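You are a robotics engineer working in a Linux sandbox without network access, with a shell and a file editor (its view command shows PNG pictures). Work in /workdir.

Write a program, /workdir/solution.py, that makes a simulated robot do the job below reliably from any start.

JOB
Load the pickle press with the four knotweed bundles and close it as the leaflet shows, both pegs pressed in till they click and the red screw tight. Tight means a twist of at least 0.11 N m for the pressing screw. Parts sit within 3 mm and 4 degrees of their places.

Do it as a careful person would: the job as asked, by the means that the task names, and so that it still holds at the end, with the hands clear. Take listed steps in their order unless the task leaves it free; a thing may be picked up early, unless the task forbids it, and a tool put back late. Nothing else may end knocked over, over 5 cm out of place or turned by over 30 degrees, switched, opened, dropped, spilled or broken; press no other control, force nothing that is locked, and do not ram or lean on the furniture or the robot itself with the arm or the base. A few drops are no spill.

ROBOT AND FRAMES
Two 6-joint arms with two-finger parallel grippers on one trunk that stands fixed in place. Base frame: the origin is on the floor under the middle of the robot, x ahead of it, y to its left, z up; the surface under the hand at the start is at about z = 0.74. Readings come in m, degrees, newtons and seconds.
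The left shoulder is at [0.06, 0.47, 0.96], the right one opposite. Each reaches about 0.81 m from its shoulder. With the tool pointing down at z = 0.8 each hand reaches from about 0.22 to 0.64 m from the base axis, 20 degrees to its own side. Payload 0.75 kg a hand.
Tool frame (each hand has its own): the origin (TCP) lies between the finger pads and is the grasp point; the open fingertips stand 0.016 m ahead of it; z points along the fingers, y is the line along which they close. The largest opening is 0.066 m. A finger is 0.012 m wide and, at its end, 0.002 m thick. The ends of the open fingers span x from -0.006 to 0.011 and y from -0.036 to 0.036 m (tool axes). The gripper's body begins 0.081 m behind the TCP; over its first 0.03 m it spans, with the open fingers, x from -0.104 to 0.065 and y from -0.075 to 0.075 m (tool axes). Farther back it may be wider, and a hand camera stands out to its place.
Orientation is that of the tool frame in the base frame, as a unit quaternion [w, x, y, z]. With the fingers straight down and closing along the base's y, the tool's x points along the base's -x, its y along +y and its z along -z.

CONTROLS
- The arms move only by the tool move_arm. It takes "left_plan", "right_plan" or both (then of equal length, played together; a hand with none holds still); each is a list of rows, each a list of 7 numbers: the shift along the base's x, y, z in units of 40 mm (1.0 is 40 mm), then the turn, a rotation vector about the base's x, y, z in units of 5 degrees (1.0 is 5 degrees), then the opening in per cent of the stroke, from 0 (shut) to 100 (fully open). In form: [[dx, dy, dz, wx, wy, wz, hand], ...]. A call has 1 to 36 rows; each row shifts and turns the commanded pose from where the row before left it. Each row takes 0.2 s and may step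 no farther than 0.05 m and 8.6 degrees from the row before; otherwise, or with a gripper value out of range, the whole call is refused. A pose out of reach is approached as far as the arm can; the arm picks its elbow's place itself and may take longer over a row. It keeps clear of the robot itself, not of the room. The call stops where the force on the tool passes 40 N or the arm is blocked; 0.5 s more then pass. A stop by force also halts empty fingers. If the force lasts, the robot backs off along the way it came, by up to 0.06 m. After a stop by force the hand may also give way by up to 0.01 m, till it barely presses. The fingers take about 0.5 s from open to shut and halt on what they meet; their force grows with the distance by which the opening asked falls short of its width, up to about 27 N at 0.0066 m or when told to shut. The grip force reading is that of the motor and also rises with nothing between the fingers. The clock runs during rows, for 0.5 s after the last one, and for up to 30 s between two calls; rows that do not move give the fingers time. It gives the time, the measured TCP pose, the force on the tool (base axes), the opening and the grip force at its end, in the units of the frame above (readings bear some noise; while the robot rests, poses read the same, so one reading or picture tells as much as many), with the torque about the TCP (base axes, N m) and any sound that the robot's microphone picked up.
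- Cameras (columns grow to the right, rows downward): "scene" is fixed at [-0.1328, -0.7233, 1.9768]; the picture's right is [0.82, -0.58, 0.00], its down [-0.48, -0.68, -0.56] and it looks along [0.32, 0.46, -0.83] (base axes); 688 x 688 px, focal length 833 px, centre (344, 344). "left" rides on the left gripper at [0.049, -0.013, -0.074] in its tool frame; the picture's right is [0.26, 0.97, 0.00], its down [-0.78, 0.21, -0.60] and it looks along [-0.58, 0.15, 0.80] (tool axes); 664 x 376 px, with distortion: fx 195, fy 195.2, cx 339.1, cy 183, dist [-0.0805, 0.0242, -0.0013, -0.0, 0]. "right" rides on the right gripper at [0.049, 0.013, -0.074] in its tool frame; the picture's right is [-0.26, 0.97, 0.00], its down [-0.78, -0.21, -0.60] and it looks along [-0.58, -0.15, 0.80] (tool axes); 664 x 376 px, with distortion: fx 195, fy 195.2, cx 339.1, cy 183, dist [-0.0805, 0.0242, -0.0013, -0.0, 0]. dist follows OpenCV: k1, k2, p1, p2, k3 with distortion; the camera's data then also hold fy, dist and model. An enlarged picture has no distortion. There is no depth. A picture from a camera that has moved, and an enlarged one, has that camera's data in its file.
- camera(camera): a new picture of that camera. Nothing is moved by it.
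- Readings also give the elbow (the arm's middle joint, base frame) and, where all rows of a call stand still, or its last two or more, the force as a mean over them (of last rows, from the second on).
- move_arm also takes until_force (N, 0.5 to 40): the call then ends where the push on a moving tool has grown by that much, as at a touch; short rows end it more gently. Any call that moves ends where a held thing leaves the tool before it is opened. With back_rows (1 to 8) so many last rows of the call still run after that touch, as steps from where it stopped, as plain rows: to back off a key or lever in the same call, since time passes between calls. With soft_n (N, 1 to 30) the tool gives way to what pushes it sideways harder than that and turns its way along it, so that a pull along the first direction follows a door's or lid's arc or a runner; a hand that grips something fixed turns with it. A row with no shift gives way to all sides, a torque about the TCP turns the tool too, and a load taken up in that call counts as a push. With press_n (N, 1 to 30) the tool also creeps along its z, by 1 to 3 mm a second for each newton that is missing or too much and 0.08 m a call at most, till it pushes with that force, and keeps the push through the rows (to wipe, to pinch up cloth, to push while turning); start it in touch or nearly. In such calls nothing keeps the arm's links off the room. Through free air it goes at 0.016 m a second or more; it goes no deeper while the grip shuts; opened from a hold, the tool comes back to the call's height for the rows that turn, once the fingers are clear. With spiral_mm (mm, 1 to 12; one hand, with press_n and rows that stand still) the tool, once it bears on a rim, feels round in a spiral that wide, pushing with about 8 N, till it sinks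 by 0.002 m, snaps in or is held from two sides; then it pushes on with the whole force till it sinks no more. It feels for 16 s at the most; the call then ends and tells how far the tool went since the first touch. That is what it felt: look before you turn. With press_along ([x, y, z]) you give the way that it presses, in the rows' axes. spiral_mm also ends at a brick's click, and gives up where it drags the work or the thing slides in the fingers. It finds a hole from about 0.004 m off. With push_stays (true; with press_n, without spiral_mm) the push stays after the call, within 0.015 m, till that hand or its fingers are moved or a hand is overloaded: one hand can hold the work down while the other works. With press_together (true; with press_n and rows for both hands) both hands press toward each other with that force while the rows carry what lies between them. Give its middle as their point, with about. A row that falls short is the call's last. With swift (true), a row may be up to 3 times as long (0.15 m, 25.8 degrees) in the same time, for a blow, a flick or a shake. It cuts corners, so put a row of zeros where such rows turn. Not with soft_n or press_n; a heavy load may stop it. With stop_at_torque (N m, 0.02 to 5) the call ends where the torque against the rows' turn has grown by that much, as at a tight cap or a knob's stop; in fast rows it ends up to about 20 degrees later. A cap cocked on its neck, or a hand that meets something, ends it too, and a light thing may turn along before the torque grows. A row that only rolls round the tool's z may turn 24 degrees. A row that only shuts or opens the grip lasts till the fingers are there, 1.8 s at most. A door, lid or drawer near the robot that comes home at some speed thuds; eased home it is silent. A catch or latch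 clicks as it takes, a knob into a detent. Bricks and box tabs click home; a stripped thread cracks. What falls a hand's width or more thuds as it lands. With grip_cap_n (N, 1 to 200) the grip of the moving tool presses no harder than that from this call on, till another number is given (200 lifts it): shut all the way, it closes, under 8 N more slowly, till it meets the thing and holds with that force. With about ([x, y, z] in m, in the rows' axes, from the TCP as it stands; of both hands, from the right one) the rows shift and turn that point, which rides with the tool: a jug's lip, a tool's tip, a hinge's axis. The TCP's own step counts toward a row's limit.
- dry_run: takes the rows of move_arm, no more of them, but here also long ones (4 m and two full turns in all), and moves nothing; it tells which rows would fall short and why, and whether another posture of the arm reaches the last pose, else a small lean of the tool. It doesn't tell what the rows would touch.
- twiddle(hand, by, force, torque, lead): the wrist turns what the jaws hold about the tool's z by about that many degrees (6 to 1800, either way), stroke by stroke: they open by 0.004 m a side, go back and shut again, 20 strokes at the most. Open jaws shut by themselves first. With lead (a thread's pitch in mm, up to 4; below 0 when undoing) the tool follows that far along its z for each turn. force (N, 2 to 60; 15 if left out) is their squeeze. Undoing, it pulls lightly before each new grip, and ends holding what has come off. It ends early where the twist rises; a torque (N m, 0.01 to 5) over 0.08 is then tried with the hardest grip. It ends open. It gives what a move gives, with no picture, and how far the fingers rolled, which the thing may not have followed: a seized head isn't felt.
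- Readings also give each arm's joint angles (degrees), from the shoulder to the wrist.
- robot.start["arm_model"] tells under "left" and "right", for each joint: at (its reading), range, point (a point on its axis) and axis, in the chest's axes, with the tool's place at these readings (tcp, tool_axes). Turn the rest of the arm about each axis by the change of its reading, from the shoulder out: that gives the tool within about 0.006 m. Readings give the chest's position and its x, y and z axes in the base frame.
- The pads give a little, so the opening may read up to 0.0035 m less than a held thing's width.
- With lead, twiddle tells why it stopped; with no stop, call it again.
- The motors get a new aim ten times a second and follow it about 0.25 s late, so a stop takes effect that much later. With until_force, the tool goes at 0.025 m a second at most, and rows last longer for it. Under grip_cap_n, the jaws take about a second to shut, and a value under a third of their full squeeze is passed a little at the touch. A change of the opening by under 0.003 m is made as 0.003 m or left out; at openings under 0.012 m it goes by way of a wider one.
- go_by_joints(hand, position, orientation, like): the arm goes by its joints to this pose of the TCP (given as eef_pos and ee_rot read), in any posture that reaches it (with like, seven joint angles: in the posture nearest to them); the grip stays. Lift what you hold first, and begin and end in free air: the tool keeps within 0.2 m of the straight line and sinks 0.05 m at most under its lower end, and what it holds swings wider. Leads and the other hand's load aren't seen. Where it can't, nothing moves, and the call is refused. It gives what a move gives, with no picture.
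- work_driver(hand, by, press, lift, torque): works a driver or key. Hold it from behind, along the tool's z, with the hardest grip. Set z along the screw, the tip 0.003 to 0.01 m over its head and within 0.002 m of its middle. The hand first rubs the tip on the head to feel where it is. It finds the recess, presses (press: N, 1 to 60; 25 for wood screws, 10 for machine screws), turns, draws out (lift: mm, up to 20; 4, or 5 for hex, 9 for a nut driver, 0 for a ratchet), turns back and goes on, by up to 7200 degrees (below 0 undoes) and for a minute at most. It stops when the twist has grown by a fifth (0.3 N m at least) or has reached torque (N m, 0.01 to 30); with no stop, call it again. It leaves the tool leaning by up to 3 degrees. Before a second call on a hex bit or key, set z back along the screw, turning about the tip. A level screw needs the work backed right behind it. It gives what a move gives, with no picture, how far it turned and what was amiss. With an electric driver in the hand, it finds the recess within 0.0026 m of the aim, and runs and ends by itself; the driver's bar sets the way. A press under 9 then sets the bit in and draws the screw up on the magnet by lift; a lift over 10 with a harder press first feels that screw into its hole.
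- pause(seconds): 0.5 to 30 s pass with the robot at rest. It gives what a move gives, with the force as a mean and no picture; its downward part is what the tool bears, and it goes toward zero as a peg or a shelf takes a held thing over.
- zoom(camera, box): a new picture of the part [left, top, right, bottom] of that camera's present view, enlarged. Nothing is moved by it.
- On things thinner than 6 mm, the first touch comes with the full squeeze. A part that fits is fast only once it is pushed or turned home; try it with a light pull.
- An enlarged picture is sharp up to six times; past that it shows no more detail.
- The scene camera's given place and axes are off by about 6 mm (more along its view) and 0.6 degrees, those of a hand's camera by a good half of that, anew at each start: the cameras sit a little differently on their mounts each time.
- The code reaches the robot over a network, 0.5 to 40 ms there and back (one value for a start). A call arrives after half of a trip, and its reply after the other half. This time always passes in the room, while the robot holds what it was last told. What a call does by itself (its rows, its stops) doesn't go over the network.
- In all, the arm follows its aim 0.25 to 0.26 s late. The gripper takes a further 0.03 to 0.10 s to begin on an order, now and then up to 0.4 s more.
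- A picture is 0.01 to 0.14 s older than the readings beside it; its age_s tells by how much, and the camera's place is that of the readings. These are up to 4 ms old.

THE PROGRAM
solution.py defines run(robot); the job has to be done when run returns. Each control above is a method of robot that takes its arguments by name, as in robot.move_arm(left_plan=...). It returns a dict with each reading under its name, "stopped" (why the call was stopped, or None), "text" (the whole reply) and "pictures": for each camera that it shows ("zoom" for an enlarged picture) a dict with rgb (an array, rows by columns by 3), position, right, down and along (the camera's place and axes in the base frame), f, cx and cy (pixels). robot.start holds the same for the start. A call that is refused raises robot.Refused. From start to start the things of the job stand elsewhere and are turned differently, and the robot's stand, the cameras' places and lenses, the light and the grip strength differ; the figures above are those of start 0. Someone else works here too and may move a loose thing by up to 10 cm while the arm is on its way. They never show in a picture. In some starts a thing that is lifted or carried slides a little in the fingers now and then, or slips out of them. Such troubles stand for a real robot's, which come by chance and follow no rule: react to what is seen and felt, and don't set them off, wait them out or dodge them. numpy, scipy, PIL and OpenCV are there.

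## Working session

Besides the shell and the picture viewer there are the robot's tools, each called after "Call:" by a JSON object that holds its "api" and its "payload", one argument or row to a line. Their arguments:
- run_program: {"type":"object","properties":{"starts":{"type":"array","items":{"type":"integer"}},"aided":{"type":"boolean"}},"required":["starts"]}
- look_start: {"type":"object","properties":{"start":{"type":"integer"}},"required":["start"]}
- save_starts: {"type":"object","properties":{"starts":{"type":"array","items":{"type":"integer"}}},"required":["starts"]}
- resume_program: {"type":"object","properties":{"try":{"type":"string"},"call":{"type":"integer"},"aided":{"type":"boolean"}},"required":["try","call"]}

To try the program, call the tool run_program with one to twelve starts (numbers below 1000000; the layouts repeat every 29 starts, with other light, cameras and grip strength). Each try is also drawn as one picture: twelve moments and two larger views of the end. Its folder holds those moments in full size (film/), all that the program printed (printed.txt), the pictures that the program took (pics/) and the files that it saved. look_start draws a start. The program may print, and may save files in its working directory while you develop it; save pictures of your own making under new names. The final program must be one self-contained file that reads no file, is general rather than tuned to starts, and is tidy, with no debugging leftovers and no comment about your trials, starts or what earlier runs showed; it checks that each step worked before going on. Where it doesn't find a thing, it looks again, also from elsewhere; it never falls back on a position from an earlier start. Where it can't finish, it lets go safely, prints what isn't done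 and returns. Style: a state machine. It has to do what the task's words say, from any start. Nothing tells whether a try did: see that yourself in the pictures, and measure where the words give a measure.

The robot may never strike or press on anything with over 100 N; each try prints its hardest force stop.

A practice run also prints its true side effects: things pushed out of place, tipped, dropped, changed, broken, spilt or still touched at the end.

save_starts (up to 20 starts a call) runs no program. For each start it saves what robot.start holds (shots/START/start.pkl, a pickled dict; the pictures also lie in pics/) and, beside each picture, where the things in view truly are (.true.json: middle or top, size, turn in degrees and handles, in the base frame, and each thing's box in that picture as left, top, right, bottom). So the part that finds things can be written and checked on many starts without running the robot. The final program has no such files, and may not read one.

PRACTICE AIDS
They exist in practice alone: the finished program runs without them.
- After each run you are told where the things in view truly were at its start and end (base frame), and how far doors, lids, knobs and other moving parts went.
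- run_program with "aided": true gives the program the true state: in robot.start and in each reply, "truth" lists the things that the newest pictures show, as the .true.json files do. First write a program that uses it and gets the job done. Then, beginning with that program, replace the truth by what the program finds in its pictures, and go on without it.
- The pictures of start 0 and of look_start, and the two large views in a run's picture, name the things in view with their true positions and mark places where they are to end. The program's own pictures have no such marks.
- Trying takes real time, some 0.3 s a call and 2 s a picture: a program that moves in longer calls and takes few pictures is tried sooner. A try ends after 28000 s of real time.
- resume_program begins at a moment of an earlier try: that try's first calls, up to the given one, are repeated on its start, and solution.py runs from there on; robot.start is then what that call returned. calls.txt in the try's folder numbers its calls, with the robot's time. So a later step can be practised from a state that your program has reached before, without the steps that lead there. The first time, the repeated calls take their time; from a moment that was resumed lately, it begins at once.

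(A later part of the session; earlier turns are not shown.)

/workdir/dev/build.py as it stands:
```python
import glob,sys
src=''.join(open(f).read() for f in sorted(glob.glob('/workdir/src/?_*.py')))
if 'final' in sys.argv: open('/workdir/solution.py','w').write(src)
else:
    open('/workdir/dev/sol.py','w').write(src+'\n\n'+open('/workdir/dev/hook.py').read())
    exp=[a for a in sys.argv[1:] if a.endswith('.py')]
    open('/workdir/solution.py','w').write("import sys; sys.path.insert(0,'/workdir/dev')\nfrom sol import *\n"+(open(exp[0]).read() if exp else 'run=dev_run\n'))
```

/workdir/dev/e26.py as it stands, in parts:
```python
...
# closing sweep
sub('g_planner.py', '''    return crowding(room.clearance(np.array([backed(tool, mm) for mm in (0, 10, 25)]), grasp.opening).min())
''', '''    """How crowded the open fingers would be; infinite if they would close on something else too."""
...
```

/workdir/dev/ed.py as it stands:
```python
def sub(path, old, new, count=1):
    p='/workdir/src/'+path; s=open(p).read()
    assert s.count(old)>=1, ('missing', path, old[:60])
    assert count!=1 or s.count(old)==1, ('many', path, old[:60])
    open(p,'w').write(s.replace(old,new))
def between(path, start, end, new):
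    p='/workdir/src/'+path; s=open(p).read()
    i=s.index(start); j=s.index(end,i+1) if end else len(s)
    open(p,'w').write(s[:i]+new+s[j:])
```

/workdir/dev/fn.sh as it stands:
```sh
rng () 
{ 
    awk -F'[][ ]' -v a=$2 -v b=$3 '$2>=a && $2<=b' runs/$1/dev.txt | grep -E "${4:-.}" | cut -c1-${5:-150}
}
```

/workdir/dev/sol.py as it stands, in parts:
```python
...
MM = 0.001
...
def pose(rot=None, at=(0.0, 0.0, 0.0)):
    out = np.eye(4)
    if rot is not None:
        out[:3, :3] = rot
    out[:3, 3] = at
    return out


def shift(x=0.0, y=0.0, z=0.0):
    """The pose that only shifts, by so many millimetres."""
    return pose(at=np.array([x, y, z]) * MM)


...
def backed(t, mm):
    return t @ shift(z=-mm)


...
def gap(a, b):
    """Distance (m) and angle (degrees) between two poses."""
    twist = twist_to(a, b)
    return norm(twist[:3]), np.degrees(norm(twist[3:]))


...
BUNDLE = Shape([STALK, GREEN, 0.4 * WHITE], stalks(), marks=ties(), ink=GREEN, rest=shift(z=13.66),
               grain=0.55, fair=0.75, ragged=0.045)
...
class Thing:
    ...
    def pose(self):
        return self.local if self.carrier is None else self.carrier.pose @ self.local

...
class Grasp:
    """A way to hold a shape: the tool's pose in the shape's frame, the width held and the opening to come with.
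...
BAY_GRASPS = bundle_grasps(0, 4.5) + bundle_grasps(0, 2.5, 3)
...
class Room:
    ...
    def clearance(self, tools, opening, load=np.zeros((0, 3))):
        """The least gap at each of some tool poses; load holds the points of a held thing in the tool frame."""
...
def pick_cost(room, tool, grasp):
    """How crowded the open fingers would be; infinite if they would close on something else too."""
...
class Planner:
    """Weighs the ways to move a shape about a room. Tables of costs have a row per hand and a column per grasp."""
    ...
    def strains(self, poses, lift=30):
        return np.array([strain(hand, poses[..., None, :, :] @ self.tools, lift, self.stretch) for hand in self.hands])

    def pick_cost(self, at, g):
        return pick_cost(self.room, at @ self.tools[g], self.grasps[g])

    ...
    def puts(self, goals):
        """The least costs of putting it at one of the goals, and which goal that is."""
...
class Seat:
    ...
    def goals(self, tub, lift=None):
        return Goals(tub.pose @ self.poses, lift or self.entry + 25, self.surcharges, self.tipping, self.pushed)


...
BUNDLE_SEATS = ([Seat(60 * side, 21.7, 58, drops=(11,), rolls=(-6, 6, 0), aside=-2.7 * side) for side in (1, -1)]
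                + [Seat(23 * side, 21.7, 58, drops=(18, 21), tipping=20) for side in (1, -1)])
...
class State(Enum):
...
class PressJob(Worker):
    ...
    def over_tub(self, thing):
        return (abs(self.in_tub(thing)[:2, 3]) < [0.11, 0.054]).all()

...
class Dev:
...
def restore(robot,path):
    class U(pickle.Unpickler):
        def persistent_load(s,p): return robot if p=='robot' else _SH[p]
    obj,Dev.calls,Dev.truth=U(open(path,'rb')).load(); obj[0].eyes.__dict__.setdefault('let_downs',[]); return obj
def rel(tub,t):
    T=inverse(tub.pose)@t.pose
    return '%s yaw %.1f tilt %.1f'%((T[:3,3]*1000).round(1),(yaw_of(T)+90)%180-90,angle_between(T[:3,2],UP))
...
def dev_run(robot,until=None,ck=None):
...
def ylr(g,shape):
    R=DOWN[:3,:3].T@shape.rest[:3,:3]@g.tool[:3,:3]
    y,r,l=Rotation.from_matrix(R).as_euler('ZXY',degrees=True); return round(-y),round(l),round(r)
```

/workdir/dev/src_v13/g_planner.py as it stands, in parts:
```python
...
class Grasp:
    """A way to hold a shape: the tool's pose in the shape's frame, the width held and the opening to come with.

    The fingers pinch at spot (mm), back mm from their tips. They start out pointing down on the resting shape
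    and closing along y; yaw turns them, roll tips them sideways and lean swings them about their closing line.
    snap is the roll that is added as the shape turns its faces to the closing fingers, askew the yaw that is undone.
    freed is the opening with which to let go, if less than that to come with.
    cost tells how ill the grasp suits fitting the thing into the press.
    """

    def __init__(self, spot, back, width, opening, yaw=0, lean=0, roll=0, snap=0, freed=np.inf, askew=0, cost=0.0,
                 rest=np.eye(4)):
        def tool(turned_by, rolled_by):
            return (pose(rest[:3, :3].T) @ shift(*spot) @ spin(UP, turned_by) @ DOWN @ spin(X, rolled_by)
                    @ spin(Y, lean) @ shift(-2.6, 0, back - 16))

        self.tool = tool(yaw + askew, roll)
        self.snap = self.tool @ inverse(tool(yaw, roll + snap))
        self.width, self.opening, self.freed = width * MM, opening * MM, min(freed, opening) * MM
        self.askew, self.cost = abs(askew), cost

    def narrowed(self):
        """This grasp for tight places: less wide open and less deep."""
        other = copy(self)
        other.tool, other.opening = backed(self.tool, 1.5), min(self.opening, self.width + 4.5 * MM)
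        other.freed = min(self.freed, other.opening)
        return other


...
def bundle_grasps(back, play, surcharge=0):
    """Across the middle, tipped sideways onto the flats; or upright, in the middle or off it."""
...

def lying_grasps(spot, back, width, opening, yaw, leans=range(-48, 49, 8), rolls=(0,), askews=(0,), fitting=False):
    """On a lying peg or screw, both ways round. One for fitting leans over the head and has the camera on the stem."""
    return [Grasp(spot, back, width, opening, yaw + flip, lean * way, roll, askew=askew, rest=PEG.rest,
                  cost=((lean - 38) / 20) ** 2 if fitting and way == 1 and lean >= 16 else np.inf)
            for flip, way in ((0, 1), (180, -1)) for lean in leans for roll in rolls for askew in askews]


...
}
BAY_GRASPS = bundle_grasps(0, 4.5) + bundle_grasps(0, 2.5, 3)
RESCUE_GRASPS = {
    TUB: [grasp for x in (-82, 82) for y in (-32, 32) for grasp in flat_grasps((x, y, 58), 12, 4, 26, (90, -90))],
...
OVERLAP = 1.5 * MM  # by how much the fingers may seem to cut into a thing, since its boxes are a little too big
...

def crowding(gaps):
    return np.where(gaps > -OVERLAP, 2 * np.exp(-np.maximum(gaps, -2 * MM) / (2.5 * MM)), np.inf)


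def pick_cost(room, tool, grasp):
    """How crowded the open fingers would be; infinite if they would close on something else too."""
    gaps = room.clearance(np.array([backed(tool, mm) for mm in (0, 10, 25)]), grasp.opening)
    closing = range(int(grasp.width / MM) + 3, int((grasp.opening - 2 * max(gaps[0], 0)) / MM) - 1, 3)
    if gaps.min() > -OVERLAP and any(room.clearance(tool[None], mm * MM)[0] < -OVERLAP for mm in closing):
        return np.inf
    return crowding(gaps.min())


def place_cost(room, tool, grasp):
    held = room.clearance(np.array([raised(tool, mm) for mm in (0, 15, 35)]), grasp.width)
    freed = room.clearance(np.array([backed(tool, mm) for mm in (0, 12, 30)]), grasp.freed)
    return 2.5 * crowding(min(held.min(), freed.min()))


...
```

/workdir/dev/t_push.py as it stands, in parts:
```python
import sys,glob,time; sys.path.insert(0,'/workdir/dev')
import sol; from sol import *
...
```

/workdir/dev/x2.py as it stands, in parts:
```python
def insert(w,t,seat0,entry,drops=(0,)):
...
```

```bash
cd /workdir; ls runs/081_start126/ck_BUNDLES*; . dev/fn.sh; rng 081_start126 660 700 . 170 | tail -52
```

```text
runs/081_start126/ck_BUNDLES_268.pkl
runs/081_start126/ck_BUNDLES_332.pkl
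runs/081_start126/ck_BUNDLES_389.pkl
runs/081_start126/ck_BUNDLES_459.pkl
runs/081_start126/ck_BUNDLES_506.pkl
runs/081_start126/ck_BUNDLES_584.pkl
runs/081_start126/ck_BUNDLES_647.pkl
runs/081_start126/ck_BUNDLES_692.pkl
runs/081_start126/ck_BUNDLES_700.pkl
runs/081_start126/ck_BUNDLES_706.pkl
runs/081_start126/ck_BUNDLES_712.pkl
runs/081_start126/ck_BUNDLES_718.pkl
runs/081_start126/ck_BUNDLES_724.pkl
runs/081_start126/ck_BUNDLES_730.pkl
runs/081_start126/ck_BUNDLES_735.pkl
runs/081_start126/ck_BUNDLES_800.pkl
[669 807] settle left lag [0.7 0.7 1.6] trim [ 0.1 -0.  -0.3 -0.1  0.3  0.1]
[670 807]  measure left bundle span 6/5 match 0.84 mk 0.80 shown 0.79 surp 0.8 [ 0.4 -2.1  3.5  0.5 -0.4 -0.1] err [ 4.   3.3 -0.6] yaw -1.0
[670 807] inhand left True [ 0.3  0.  -0.4  0.2 -0.3 -0. ]
[671 807]  measure right tub span 4/1 match 0.89 mk 1.00 shown 0.76 surp 0.8 [ 0.5  0.5 -0.3  0.2 -0.  -0.2] err [ 4.4  5.4 -1.4] yaw -0.9
[672 807]  measure right bundle span 15/7 match 0.79 mk 0.94 shown 0.76 surp 1.5 [ 2.  -0.6  2.5  1.4  0.1  0.9] err [ 5.6  4.5 -1.2] yaw -0.1
[672 807] inhand right True [ 0.8 -0.1 -1.5  0.1 -1.1 -0. ]
[673 807]  measure left tub span 4/1 match 0.98 mk 1.00 shown 0.68 surp 2.0 [-0.1 -0.5  2.5  0.   0.  -0.7] err [3.6 4.4 1.2] yaw -1.4
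[673 807] SIGHT bundle [23.5 -1.7 96.6] yaw 0.2 tilt 1.4 TRUE [23.  -1.8 97. ] yaw 0 tilt 2
[674 809] line left [427.7 100.6 826.1] lag [-0.   0.7  0.6] F [1.0, -1.3, 1.1] w 27.4
[675 811] line left [428.4 102.6 810.4] lag [-0.7 -1.3  0.3] F [0.9, -0.3, 1.4] w 27.4
[676 813] line left [428.6 102.6 796.4] lag [-0.9 -1.3  0.3] F [-0.2, -0.9, 1.0] w 27.4
[676 813] lowered 7.7
[677 813]  measure left bundle span 4/4 match 0.78 mk 0.63 shown 0.79 surp 1.1 [ 0.6 -0.9  1.7 -0.9  0.2  0.3] err [ 5.4  2.7 -0.2] yaw -0.5
[677 813] inhand left True [ 1.1 -0.3 -2.3  0.1 -1.2  0. ]
[678 813]  measure right tub span 4/1 match 0.93 mk 1.00 shown 0.81 surp 0.5 [ 0.   0.2 -0.3  0.1  0.  -0.1] err [ 3.6  5.  -1.4] yaw -0.9
[679 813]  measure right bundle span 5/6 match 0.91 mk 0.97 shown 0.71 surp 0.6 [ 3.9  1.2 -2.4  0.7 -0.3  0.6] err [ 8.9  4.8 -4.3] yaw -0.1
[679 813] inhand right True [ 1.1 -0.3 -2.4  0.2 -1.3 -0. ]
[680 813]  measure left tub span 4/1 match 0.95 mk 1.00 shown 0.55 surp 2.2 [-0.1 -0.2  1.4  0.   0.3 -0.7] err [3.5 4.6 0.2] yaw -1.5
[680 813] SIGHT bundle [24.3  1.7 50.3] yaw 0.3 tilt 0.5 TRUE [23.1  2.2 51. ] yaw 0 tilt 2
[681 815] settle left lag [0.2 0.2 0.2] trim [ 0.1 -0.  -0.3 -0.1  0.3  0.1]
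[682 815]  measure left bundle span 4/4 match 0.74 mk 0.66 shown 0.78 surp 0.7 [ 0.3 -0.8  1.2 -1.1 -0.3  0. ] err [ 5.   3.2 -0.7] yaw -0.6
[682 815] inhand left True [ 1.4 -0.5 -2.9  0.3 -1.3  0.1]
[683 815]  measure right tub span 4/1 match 0.96 mk 1.00 shown 0.80 surp 0.6 [ 0.1  0.1 -0.5  0.2 -0.  -0.1] err [ 3.7  4.9 -1.6] yaw -0.9
[684 815]  measure right bundle span 4/6 match 0.88 mk 0.91 shown 0.66 surp 0.6 [ 3.   1.  -1.9  0.6 -0.2  0.5] err [ 7.7  4.9 -3.8] yaw -0.1
[684 815] inhand right True [ 1.4 -0.5 -3.   0.3 -1.5  0.1]
[685 815]  measure left tub span 4/1 match 0.95 mk 0.95 shown 0.50 surp 1.1 [ 0.1  0.   0.4  0.   0.1 -0.4] err [ 3.6  4.8 -0.7] yaw -1.2
[685 815] SIGHT bundle [22.8 -0.  42.3] yaw 0.4 tilt 0.1 TRUE [22.   0.2 43. ] yaw 0 tilt 2
[686 818] grip left 34.0 -> 34.7 0.1
[687 820] line left [425.9 101.6 830.1] lag [1.6 0.7 2.4] F [1.5, -1.3, -2.4] w 34.7
[687 820] LAID [23.   0.  42.7] grasp [0.  3.7 9.8]
[688 821] travel left [0.43 0.1  0.86] q [ -47.   38.   57.    4.   73. -134.] bias [ 0.2  1.   1.4 -4.3  2.6  4.6]
[689 821]  measure left tub span 5/2 match 0.99 mk 1.00 shown 0.77 surp 0.7 [ 0.5 -0.2 -0.2  0.1 -0.1  0.3] err [ 4.   4.6 -1.4] yaw -0.6
[690 821]  measure left bundle span 5/5 match 0.94 mk 0.94 shown 0.96 surp 3.4 [ 5.4 -0.6  1.  -0.9 -0.2  0.7] err [ 4.   3.5 -0.7] yaw -0.5
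[691 821]  measure right tub span 4/1 match 0.92 mk 1.00 shown 0.95 surp 0.8 [-0.2  0.2 -0.5  0.1  0.  -0.2] err [ 3.6  4.9 -1.6] yaw -0.8
[692 821]  measure right bundle span 4/6 match 0.88 mk 1.00 shown 0.86 surp 1.2 [ 1.4  0.7 -0.3  0.5 -1.  -0.2] err [ 4.7  4.6 -2. ] yaw -0.9
[692 821] REVIEW False bundle [27.8 -0.3 21.9] yaw 0.9 tilt 0.1 TRUE [28.  0. 22.] yaw 1 tilt 57
[692 821] ALL G(1.9 -2.1 4 y0 t0) B(60.0 -0.1 22 y1 t0) B(-61.0 0.1 22 y1 t0) B(28.0 0.0 22 y1 t57)
[692 821] PRINT Trying to lay the four bundles on the grid: the bundle does not sit in its place
[692 821] STATE BUNDLES t 1282 cpu 286
[694 833] travel left [0.09 0.24 1.  ] q [-83. 101. 113.  -0.  79.  -2.] bias [-0.2  1.3  1.5 -4.2  2.7  4.6]
[695 835] travel right [0.3  0.06 0.92] q [ 74.  44.  59. -32.  61.  70.] bias [-4.7 11.2 -3.   0.8  0.1  2.3]
[696 835]  measure right tub span 20/12 match 0.99 mk 1.00 shown 1.00 surp 1.1 [-2.6 -0.6 -3.2 -0.1  0.3  0.1] err [ 1.   4.4 -4.4] yaw -0.6
[697 835]  measure right bundle span 13/9 match 0.85 mk 1.00 shown 0.87 surp 1.0 [-1.6 -0.2 -0.6 -0.1 -2.7 -0. ] err [ 2.   3.9 -2.1] yaw -0.8
[698 835]  measure right tub span 4/2 match 1.00 mk 1.00 shown 1.00 surp 0.2 [ 0.2  0.1 -0.3 -0.   0.   0. ] err [ 2.9  4.7 -1.7] yaw -0.6
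[699 835]  measure right bundle span 6/7 match 0.78 mk 1.00 shown 0.87 surp 0.3 [-0.3 -0.1  0.2 -0.1 -0.8 -0.2] err [ 2.5  4.  -1.7] yaw -0.9
[699 835] REVIEW False bundle [27.9 -0.2 21.7] yaw 1.0 tilt 0.1 TRUE [28.  0. 22.] yaw 1 tilt 57
[699 835] ALL G(1.9 -2.1 4 y0 t0) B(60.0 -0.1 22 y1 t0) B(-61.0 0.1 22 y1 t0) B(28.0 0.0 22 y1 t57)
[699 835] direct inf
[699 835] handiest inf left 90 -48 -23 0 0.0273
[699 835] PRINT Trying to lay the four bundles on the grid: no hand can straighten the bundle
[700 843] travel right [ 0.09 -0.23  1.  ] q [ 82. 102. 113.  -0.  79.   2.] bias [-3.5 11.3 -0.4  0.8 -0.   2.3]
[700 843] STATE BUNDLES t 1296 cpu 293
```

```bash
cd /workdir; cat > dev/u13.py <<'E'
import sys; sys.path.insert(0,'/workdir/dev')
from sol import *
P=builtins.print
job=restore(None,'runs/081_start126/ck_BUNDLES_700.pkl')[0]
for b in job.bundles: P(b.carrier is job.tub, job.over_tub(b), rel(job.tub,b))
P(rel(job.tub,job.grid))
b=[b for b in job.bundles if job.over_tub(b) and b.carrier is None][0]
seat=BUNDLE_SEATS[2]; goals=seat.goals(job.tub,30)
def show(th,grasps):
    room=job.room(th); pl=Planner(room,job.hands,grasps)
    st=pl.strains(th.pose); puts=pl.puts(goals)[0]
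    for g,gr in enumerate(grasps):
        y,l,r=ylr(gr,BUNDLE)
        if l!=0: continue
        tool=th.pose@gr.tool
        gaps=room.clearance(np.array([backed(tool,mm) for mm in (0,10,25)]),gr.opening)
        P(y,l,r,'y %.0f open %.1f'%(gr.tool[1,3]*1000,gr.opening*1000),'strain',st[:,g],'gaps',gaps*1000,'pick %.1f'%pl.pick_cost(th.pose,g),'put',puts[:,g])
show(b,BAY_GRASPS)
P('tipped off-centre')
G=[Grasp((0,y,0),0,27.3,27.3+play,yaw,0,23*side,6*side,31.5) for play in (4.5,2.5) for y in (-31,31) for yaw in (90,-90) for side in (-1,1)]
show(b,G)
o=[x for x in job.bundles if x.carrier is job.tub and x.local[0,3]>0.05][0]
P('outer'); show(o,BAY_GRASPS)
E
python3 dev/u13.py 2>&1 | cut -c1-170
```

```text
False True [27.9 -0.2 21.7] yaw 1.0 tilt 0.1
False False [211.8 225.6  16.6] yaw -11.9 tilt 0.6
True True [59.1  0.7 21.4] yaw 0.4 tilt 0.2
True True [-60.2  -1.   21.8] yaw 0.8 tilt 0.3
[ 1.2 -1.6  3.8] yaw 0.0 tilt 0.1
90 0 -23 y 3 open 31.8 strain [inf inf] gaps [-7.95 -6.79 -1.27] pick inf put [7.07  inf]
90 0 23 y 3 open 31.8 strain [1.88  inf] gaps [-3.96 -2.08  8.05] pick inf put [8.07  inf]
90 0 0 y -27 open 35.8 strain [1.4 inf] gaps [-4.53 -0.25  9.12] pick inf put [1.61  inf]
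90 0 0 y 3 open 35.8 strain [0.78  inf] gaps [-4.24  0.05 10.17] pick inf put [0.97  inf]
90 0 0 y 33 open 35.8 strain [0.48  inf] gaps [-3.94  0.35  7.54] pick inf put [1.88  inf]
-90 0 -23 y -3 open 31.8 strain [0.55  inf] gaps [-3.97 -2.08  8.05] pick inf put [7.07  inf]
-90 0 23 y -3 open 31.8 strain [inf inf] gaps [-7.96 -6.86 -1.3 ] pick inf put [8.07  inf]
-90 0 0 y -33 open 35.8 strain [1.57  inf] gaps [-4.53 -0.24  7.12] pick inf put [1.88  inf]
-90 0 0 y -3 open 35.8 strain [0.85  inf] gaps [-4.24  0.05 10.17] pick inf put [0.97  inf]
-90 0 0 y 27 open 35.8 strain [0.52  inf] gaps [-3.94  0.35  9.55] pick inf put [1.61  inf]
90 0 -23 y 3 open 29.8 strain [inf inf] gaps [-6.96 -5.86 -0.34] pick inf put [10.07   inf]
90 0 23 y 3 open 29.8 strain [1.88  inf] gaps [-3.57 -1.69  8.44] pick inf put [11.07   inf]
90 0 0 y -27 open 32.8 strain [1.4 inf] gaps [-3.24  1.05  9.14] pick inf put [4.61  inf]
90 0 0 y 3 open 32.8 strain [0.78  inf] gaps [-2.94  1.35 10.9 ] pick inf put [3.97  inf]
90 0 0 y 33 open 32.8 strain [0.48  inf] gaps [-2.64  1.64  7.57] pick inf put [4.88  inf]
-90 0 -23 y -3 open 29.8 strain [0.55  inf] gaps [-3.57 -1.69  8.44] pick inf put [10.07   inf]
-90 0 23 y -3 open 29.8 strain [inf inf] gaps [-6.97 -5.93 -0.38] pick inf put [11.07   inf]
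-90 0 0 y -33 open 32.8 strain [1.57  inf] gaps [-3.24  1.05  7.14] pick inf put [4.88  inf]
-90 0 0 y -3 open 32.8 strain [0.85  inf] gaps [-2.94  1.35 10.9 ] pick inf put [3.97  inf]
-90 0 0 y 27 open 32.8 strain [0.52  inf] gaps [-2.64  1.65  9.58] pick inf put [4.61  inf]
tipped off-centre
90 0 -23 y -28 open 31.8 strain [inf inf] gaps [-8.21 -7.13 -1.61] pick inf put [6.07  inf]
90 0 23 y -28 open 31.8 strain [1.7 inf] gaps [-4.64  0.58  4.15] pick inf put [7.08  inf]
-90 0 -23 y -34 open 31.8 strain [0.74  inf] gaps [-5.13 -3.62  1.4 ] pick inf put [8.44  inf]
-90 0 23 y -34 open 31.8 strain [inf inf] gaps [-8.22 -7.2  -1.64] pick inf put [9.36  inf]
90 0 -23 y 34 open 31.8 strain [3.79  inf] gaps [-7.64 -6.45 -0.9 ] pick inf put [8.44  inf]
90 0 23 y 34 open 31.8 strain [2.12  inf] gaps [-5.15 -1.61  3.19] pick inf put [9.36  inf]
-90 0 -23 y 28 open 31.8 strain [0.46  inf] gaps [-5.15  3.04  6.51] pick inf put [6.07  inf]
-90 0 23 y 28 open 31.8 strain [4.41  inf] gaps [-7.65 -6.49 -0.93] pick inf put [7.08  inf]
90 0 -23 y -28 open 29.8 strain [inf inf] gaps [-7.22 -6.24 -0.72] pick inf put [5.97  inf]
90 0 23 y -28 open 29.8 strain [1.7 inf] gaps [-4.64  0.88  4.45] pick inf put [6.98  inf]
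-90 0 -23 y -34 open 29.8 strain [0.74  inf] gaps [-4.96 -3.4   1.4 ] pick inf put [8.16  inf]
-90 0 23 y -34 open 29.8 strain [inf inf] gaps [-7.23 -6.27 -0.75] pick inf put [9.09  inf]
90 0 -23 y 34 open 29.8 strain [3.79  inf] gaps [-6.65 -5.53 -0.  ] pick inf put [8.16  inf]
90 0 23 y 34 open 29.8 strain [2.12  inf] gaps [-4.81 -1.61  3.51] pick inf put [9.09  inf]
-90 0 -23 y 28 open 29.8 strain [0.46  inf] gaps [-4.74  3.04  6.51] pick inf put [5.97  inf]
-90 0 23 y 28 open 29.8 strain [4.41  inf] gaps [-6.66 -5.56 -0.04] pick inf put [6.98  inf]
outer
90 0 -23 y 3 open 31.8 strain [0.66  inf] gaps [-8.2  -4.32  2.23] pick inf put [7.07  inf]
90 0 23 y 3 open 31.8 strain [inf inf] gaps [-3.84 -7.42 -6.58] pick inf put [8.07  inf]
90 0 0 y -27 open 35.8 strain [0.85  inf] gaps [-4.97 -4.46 -3.37] pick inf put [2.41  inf]
90 0 0 y 3 open 35.8 strain [1.48  inf] gaps [-4.49 -4.28 -3.53] pick inf put [1.68  inf]
90 0 0 y 33 open 35.8 strain [3.03  inf] gaps [-4.74 -4.1  -3.68] pick inf put [2.38  inf]
-90 0 -23 y -3 open 31.8 strain [inf inf] gaps [-3.97 -7.45 -6.58] pick inf put [7.07  inf]
-90 0 23 y -3 open 31.8 strain [1.1 inf] gaps [-8.19 -4.32  2.23] pick inf put [8.07  inf]
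-90 0 0 y -33 open 35.8 strain [0.78  inf] gaps [-4.23 -4.47 -3.37] pick inf put [2.38  inf]
-90 0 0 y -3 open 35.8 strain [1.33  inf] gaps [-4.98 -4.29 -3.52] pick inf put [1.68  inf]
-90 0 0 y 27 open 35.8 strain [2.63  inf] gaps [-6.96 -4.12 -3.66] pick inf put [2.41  inf]
90 0 -23 y 3 open 29.8 strain [0.66  inf] gaps [-7.21 -3.85  2.61] pick inf put [10.07   inf]
90 0 23 y 3 open 29.8 strain [inf inf] gaps [-4.82 -8.42 -6.19] pick inf put [11.07   inf]
90 0 0 y -27 open 32.8 strain [0.85  inf] gaps [-5.14 -5.68 -3.2 ] pick inf put [5.41  inf]
90 0 0 y 3 open 32.8 strain [1.48  inf] gaps [-4.96 -5.76 -3.  ] pick inf put [4.68  inf]
90 0 0 y 33 open 32.8 strain [3.03  inf] gaps [-4.77 -5.58 -2.83] pick inf put [5.38  inf]
-90 0 -23 y -3 open 29.8 strain [inf inf] gaps [-4.88 -8.45 -6.19] pick inf put [10.07   inf]
-90 0 23 y -3 open 29.8 strain [1.1 inf] gaps [-7.2  -3.86  2.61] pick inf put [11.07   inf]
-90 0 0 y -33 open 32.8 strain [0.78  inf] gaps [-5.16 -5.67 -3.2 ] pick inf put [5.38  inf]
-90 0 0 y -3 open 32.8 strain [1.33  inf] gaps [-4.98 -5.76 -3.02] pick inf put [4.68  inf]
-90 0 0 y 27 open 32.8 strain [2.63  inf] gaps [-6.94 -5.6  -2.84] pick inf put [5.41  inf]
```

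```bash
cd /workdir; cat > dev/e29.py <<'E'
from ed import *
sub('g_planner.py','''    freed is the opening with which to let go, if less than that to come with.
''','''    aside is how far off the shape's middle the fingers come down, so that one of them may wedge itself into a gap.
    freed is the opening with which to let go, if less than that to come with.
''')
sub('g_planner.py','''                 rest=np.eye(4)):
        def tool(turned_by''','''                 aside=0, rest=np.eye(4)):
        def tool(turned_by''')
sub('g_planner.py','''        self.tool = tool(yaw + askew, roll)
''','''        self.tool = tool(yaw + askew, roll) @ shift(y=aside)
''')
sub('g_planner.py','''        self.askew, self.cost = abs(askew), cost
''','''        self.askew, self.wedge, self.cost = abs(askew), 0.4 * abs(aside) * MM, cost
''')
sub('g_planner.py','''def lying_grasps(''','''def wedging_grasps():
    """On a bundle that lies hard by another, clear of the grid's tab."""
    return [Grasp((0, y, 0), 3, 29, 37, yaw, lean, freed=34, aside=3.7 * side, cost=8 + (lean / 14) ** 2)
            for y in (-30, 30) for yaw in (90, -90) for lean in range(-24, 25, 8) for side in (-1, 1)]


def lying_grasps(''')
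sub('g_planner.py','''BAY_GRASPS = bundle_grasps(0, 4.5) + bundle_grasps(0, 2.5, 3)
''','''BAY_GRASPS = bundle_grasps(0, 4.5) + bundle_grasps(0, 2.5, 3) + wedging_grasps()
''')
between('g_planner.py','''    if gaps.min() > -OVERLAP and any(''','''def place_cost''','''    if gaps.min() + grasp.wedge > -OVERLAP and any(
            room.clearance(tool[None], mm * MM)[0] + grasp.wedge < -OVERLAP for mm in closing):
        return np.inf
    return crowding(gaps.min(), OVERLAP + grasp.wedge)


''')
sub('g_planner.py','''def crowding(gaps):
    return np.where(gaps > -OVERLAP,''','''def crowding(gaps, overlap=OVERLAP):
    return np.where(gaps > -overlap,''')
E
cd dev; python3 e29.py; cd ..; cat > dev/x19.py <<'E'
def run(robot):
    Dev.loud=True
    dev_run(robot,until=State.PLATE,ck='/workdir/runs/081_start126/ck_BUNDLES_692.pkl')
E
python3 dev/build.py dev/x19.py; sed -i 's/^G=.*/G=wedging_grasps()/; s/^P(.outer.).*//' dev/u13.py; python3 dev/u13.py | tail -9 | cut -c1-150; grep -n "def pick_cost(room" -A10 src/g_planner.py; sed -n 690,694p runs/081_start126/calls.txt | cut -c1-200
```

```text
tipped off-centre
90 0 0 y -27 open 37.0 strain [1.5 inf] gaps [-8.27 -3.99  8.55] pick inf put [8.58  inf]
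90 0 0 y -27 open 37.0 strain [1.31  inf] gaps [-1.88  2.41  9.05] pick 4.2 put [8.98  inf]
-90 0 0 y -33 open 37.0 strain [1.47  inf] gaps [-1.88  2.41  7.04] pick 4.2 put [8.94  inf]
-90 0 0 y -33 open 37.0 strain [1.68  inf] gaps [-8.26 -3.98  7.17] pick inf put [8.85  inf]
90 0 0 y 33 open 37.0 strain [0.5 inf] gaps [-7.68 -3.39  7.47] pick inf put [8.94  inf]
90 0 0 y 33 open 37.0 strain [0.45  inf] gaps [-1.28  3.    7.59] pick 3.3 put [8.85  inf]
-90 0 0 y 27 open 37.0 strain [0.49  inf] gaps [-1.28  3.01  9.6 ] pick 3.3 put [8.58  inf]
-90 0 0 y 27 open 37.0 strain [0.54  inf] gaps [-7.68 -3.39  8.63] pick inf put [8.98  inf]
197:def pick_cost(room, tool, grasp):
198-    """How crowded the open fingers would be; infinite if they would close on something else too."""
199-    gaps = room.clearance(np.array([backed(tool, mm) for mm in (0, 10, 25)]), grasp.opening)
200-    closing = range(int(grasp.width / MM) + 3, int((grasp.opening - 2 * max(gaps[0], 0)) / MM) - 1, 3)
201-    if gaps.min() + grasp.wedge > -OVERLAP and any(
202-            room.clearance(tool[None], mm * MM)[0] + grasp.wedge < -OVERLAP for mm in closing):
203-        return np.inf
204-    return crowding(gaps.min(), OVERLAP + grasp.wedge)
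205-
206-
207-def place_cost(room, tool, grasp):
690 821.5 s zoom
691 821.6 s zoom
692 822.0 s zoom
693 831.9 s move_arm
694 833.2 s move_arm
```

```bash
cd /workdir; ls runs | tail -15; cat dev/x19.py; head -c 600 solution.py
```

```text
080_start146
080_start147
080_start148
080_start149
080_start150
081_start126
081_start137
081_start141
081_start142
081_start143
081_start144
081_start145
081_start146
081_start147
081_start148
def run(robot):
    Dev.loud=True
    dev_run(robot,until=State.PLATE,ck='/workdir/runs/081_start126/ck_BUNDLES_692.pkl')
import sys; sys.path.insert(0,'/workdir/dev')
from sol import *
def run(robot):
    Dev.loud=True
    dev_run(robot,until=State.PLATE,ck='/workdir/runs/081_start126/ck_BUNDLES_692.pkl')
```

Call:
{"api": "resume_program", "payload": {
  "try": "081_start126",
  "call": 692,
  "aided": true
}}

```text
start 126: the program ran to its end; ended at 981 s after 118 calls; force stops 0; side effects: none; picture: runs/082_start126/film.png
truly, at the start (base frame, m): pickle press tub middle [0.458, -0.007, 0.773], turned -175.0 degrees; drain grid middle [0.461, 0.217, 0.761], turned -2.0 degrees; knotweed bundle middle [0.384, 0.342, 0.762], turned 0.0 degrees; knotweed bundle middle [0.438, 0.345, 0.762], turned -4.0 degrees; knotweed bundle middle [0.492, 0.339, 0.762], turned -1.0 degrees; knotweed bundle middle [0.611, 0.324, 0.754], turned -10.0 degrees; pressing plate middle [0.411, -0.163, 0.758], turned 4.0 degrees; pickle press lid middle [0.419, -0.283, 0.761], turned 4.0 degrees; locking peg middle [0.335, -0.518, 0.75], turned 83.0 degrees; locking peg middle [0.638, -0.266, 0.75], turned -149.0 degrees; pressing screw middle [0.411, -0.449, 0.753], turned 82.0 degrees; pickle press board middle [0.418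, -0.267, 0.754], turned -86.0 degrees; knotweed bundle board middle [0.463, 0.279, 0.744], turned -92.0 degrees; pickle press leaflet middle [0.725, 0.01, 0.873], turned -90.0 degrees
truly, at the end (base frame, m): pickle press tub middle [0.401, 0.091, 0.773], turned -178.0 degrees; drain grid middle [0.403, 0.089, 0.757], turned 2.0 degrees; knotweed bundle middle [0.461, 0.093, 0.762], turned -178.0 degrees; knotweed bundle middle [0.34, 0.089, 0.762], turned 3.0 degrees; knotweed bundle middle [0.426, 0.092, 0.762], turned 3.0 degrees; knotweed bundle middle [0.377, 0.091, 0.762], turned 2.0 degrees; pressing plate middle [0.411, -0.163, 0.758], turned 4.0 degrees; pickle press lid middle [0.419, -0.283, 0.761], turned 4.0 degrees; locking peg middle [0.335, -0.518, 0.75], turned 83.0 degrees; locking peg middle [0.638, -0.266, 0.75], turned -149.0 degrees; pressing screw middle [0.411, -0.449, 0.753], turned 82.0 degrees; knotweed bundle board middle [0.463, 0.279, 0.744], turned -92.0 degrees; pickle press board middle [0.418, -0.267, 0.754], turned -86.0 degrees; pickle press leaflet middle [0.725, 0.01, 0.873], turned -90.0 degrees
```

```bash
cd /workdir; ls runs/082_start126 | head -20; grep -E "PRINT|STOP|REVIEW|TOOK|UNSEEN" runs/082_start126/dev.txt | cut -c1-260 | head -40; cat runs/082_start126/printed.txt | tail -10
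```

```text
calls.txt
ck_BUNDLES_692.pkl
ck_BUNDLES_744.pkl
ck_BUNDLES_799.pkl
ck_PLATE_810.pkl
dev.txt
film
film.png
o
pics
printed.txt
solution.py
v
[699 834] REVIEW False bundle [27.9 -0.2 21.7] yaw 1.0 tilt 0.1 TRUE [28.  0. 22.] yaw 1 tilt 57
[717 866] TOOK bundle left yaw lean roll -90 0 0 cost 20.3
[744 893] REVIEW True bundle [25.   0.  21.7] yaw 1.1 tilt 0.2 TRUE [25.   0.1 22. ] yaw 1 tilt 57
[760 925] TOOK bundle left yaw lean roll -90 0 0 cost 3.0
[799 966] REVIEW True bundle [-23.5  -0.4  21.6] yaw 0.9 tilt 0.2 TRUE [-24.    0.8  22. ] yaw 0 tilt 0
[804 979] REVIEW True bundle [24.9  0.2 21.7] yaw 1.8 tilt 0.1 TRUE [25.   0.1 22. ] yaw 1 tilt 57
[806 979] REVIEW True bundle [-23.5   0.1  21.7] yaw 0.8 tilt 0.1 TRUE [-24.    0.8  22. ] yaw 0 tilt 0
[808 979] REVIEW True bundle [60.4  0.1 21.8] yaw 0.6 tilt 0.1 TRUE [60.  -0.1 22. ] yaw 0 tilt 0
[810 979] REVIEW True bundle [-60.5  -0.7  21.7] yaw 1.1 tilt 0.1 TRUE [-61.    0.1  22. ] yaw 1 tilt 0
```

View /workdir/runs/082_start126/film.png

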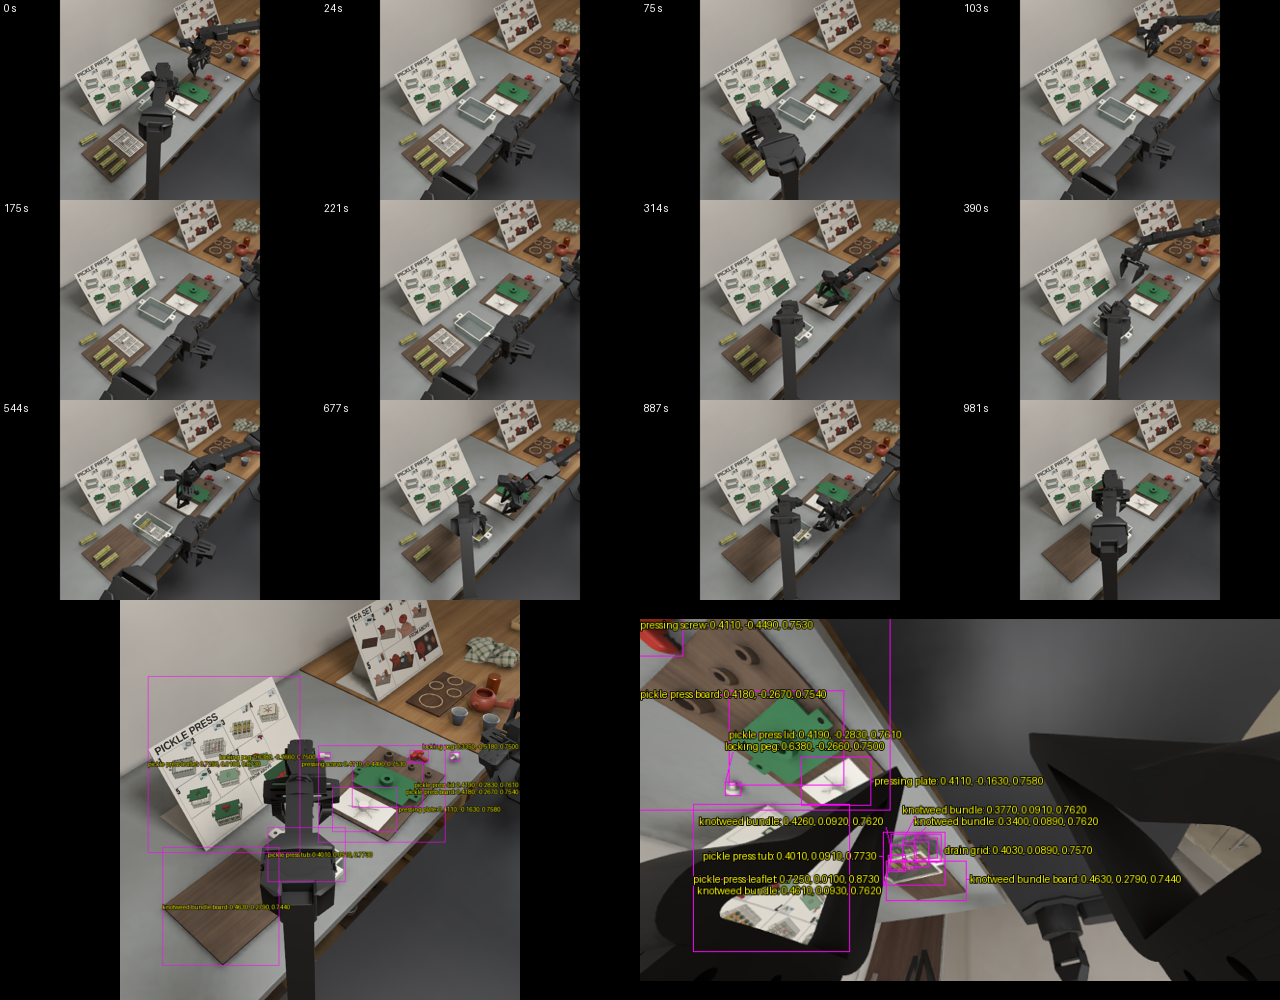

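```bash
cd /workdir; python3 dev/build.py final; cp solution.py dev/final_v6.py; cp -r src dev/src_v14; wc -l solution.py; awk 'length>120' solution.py | wc -l; python3 -m pyflakes solution.py 2>&1 | head; python3 -c "import solution"; grep -nE "truth|open\(|pickle\.|Dev\b" solution.py | head
```

```text
2866 solution.py
0
python3.13: No module named pyflakes
```

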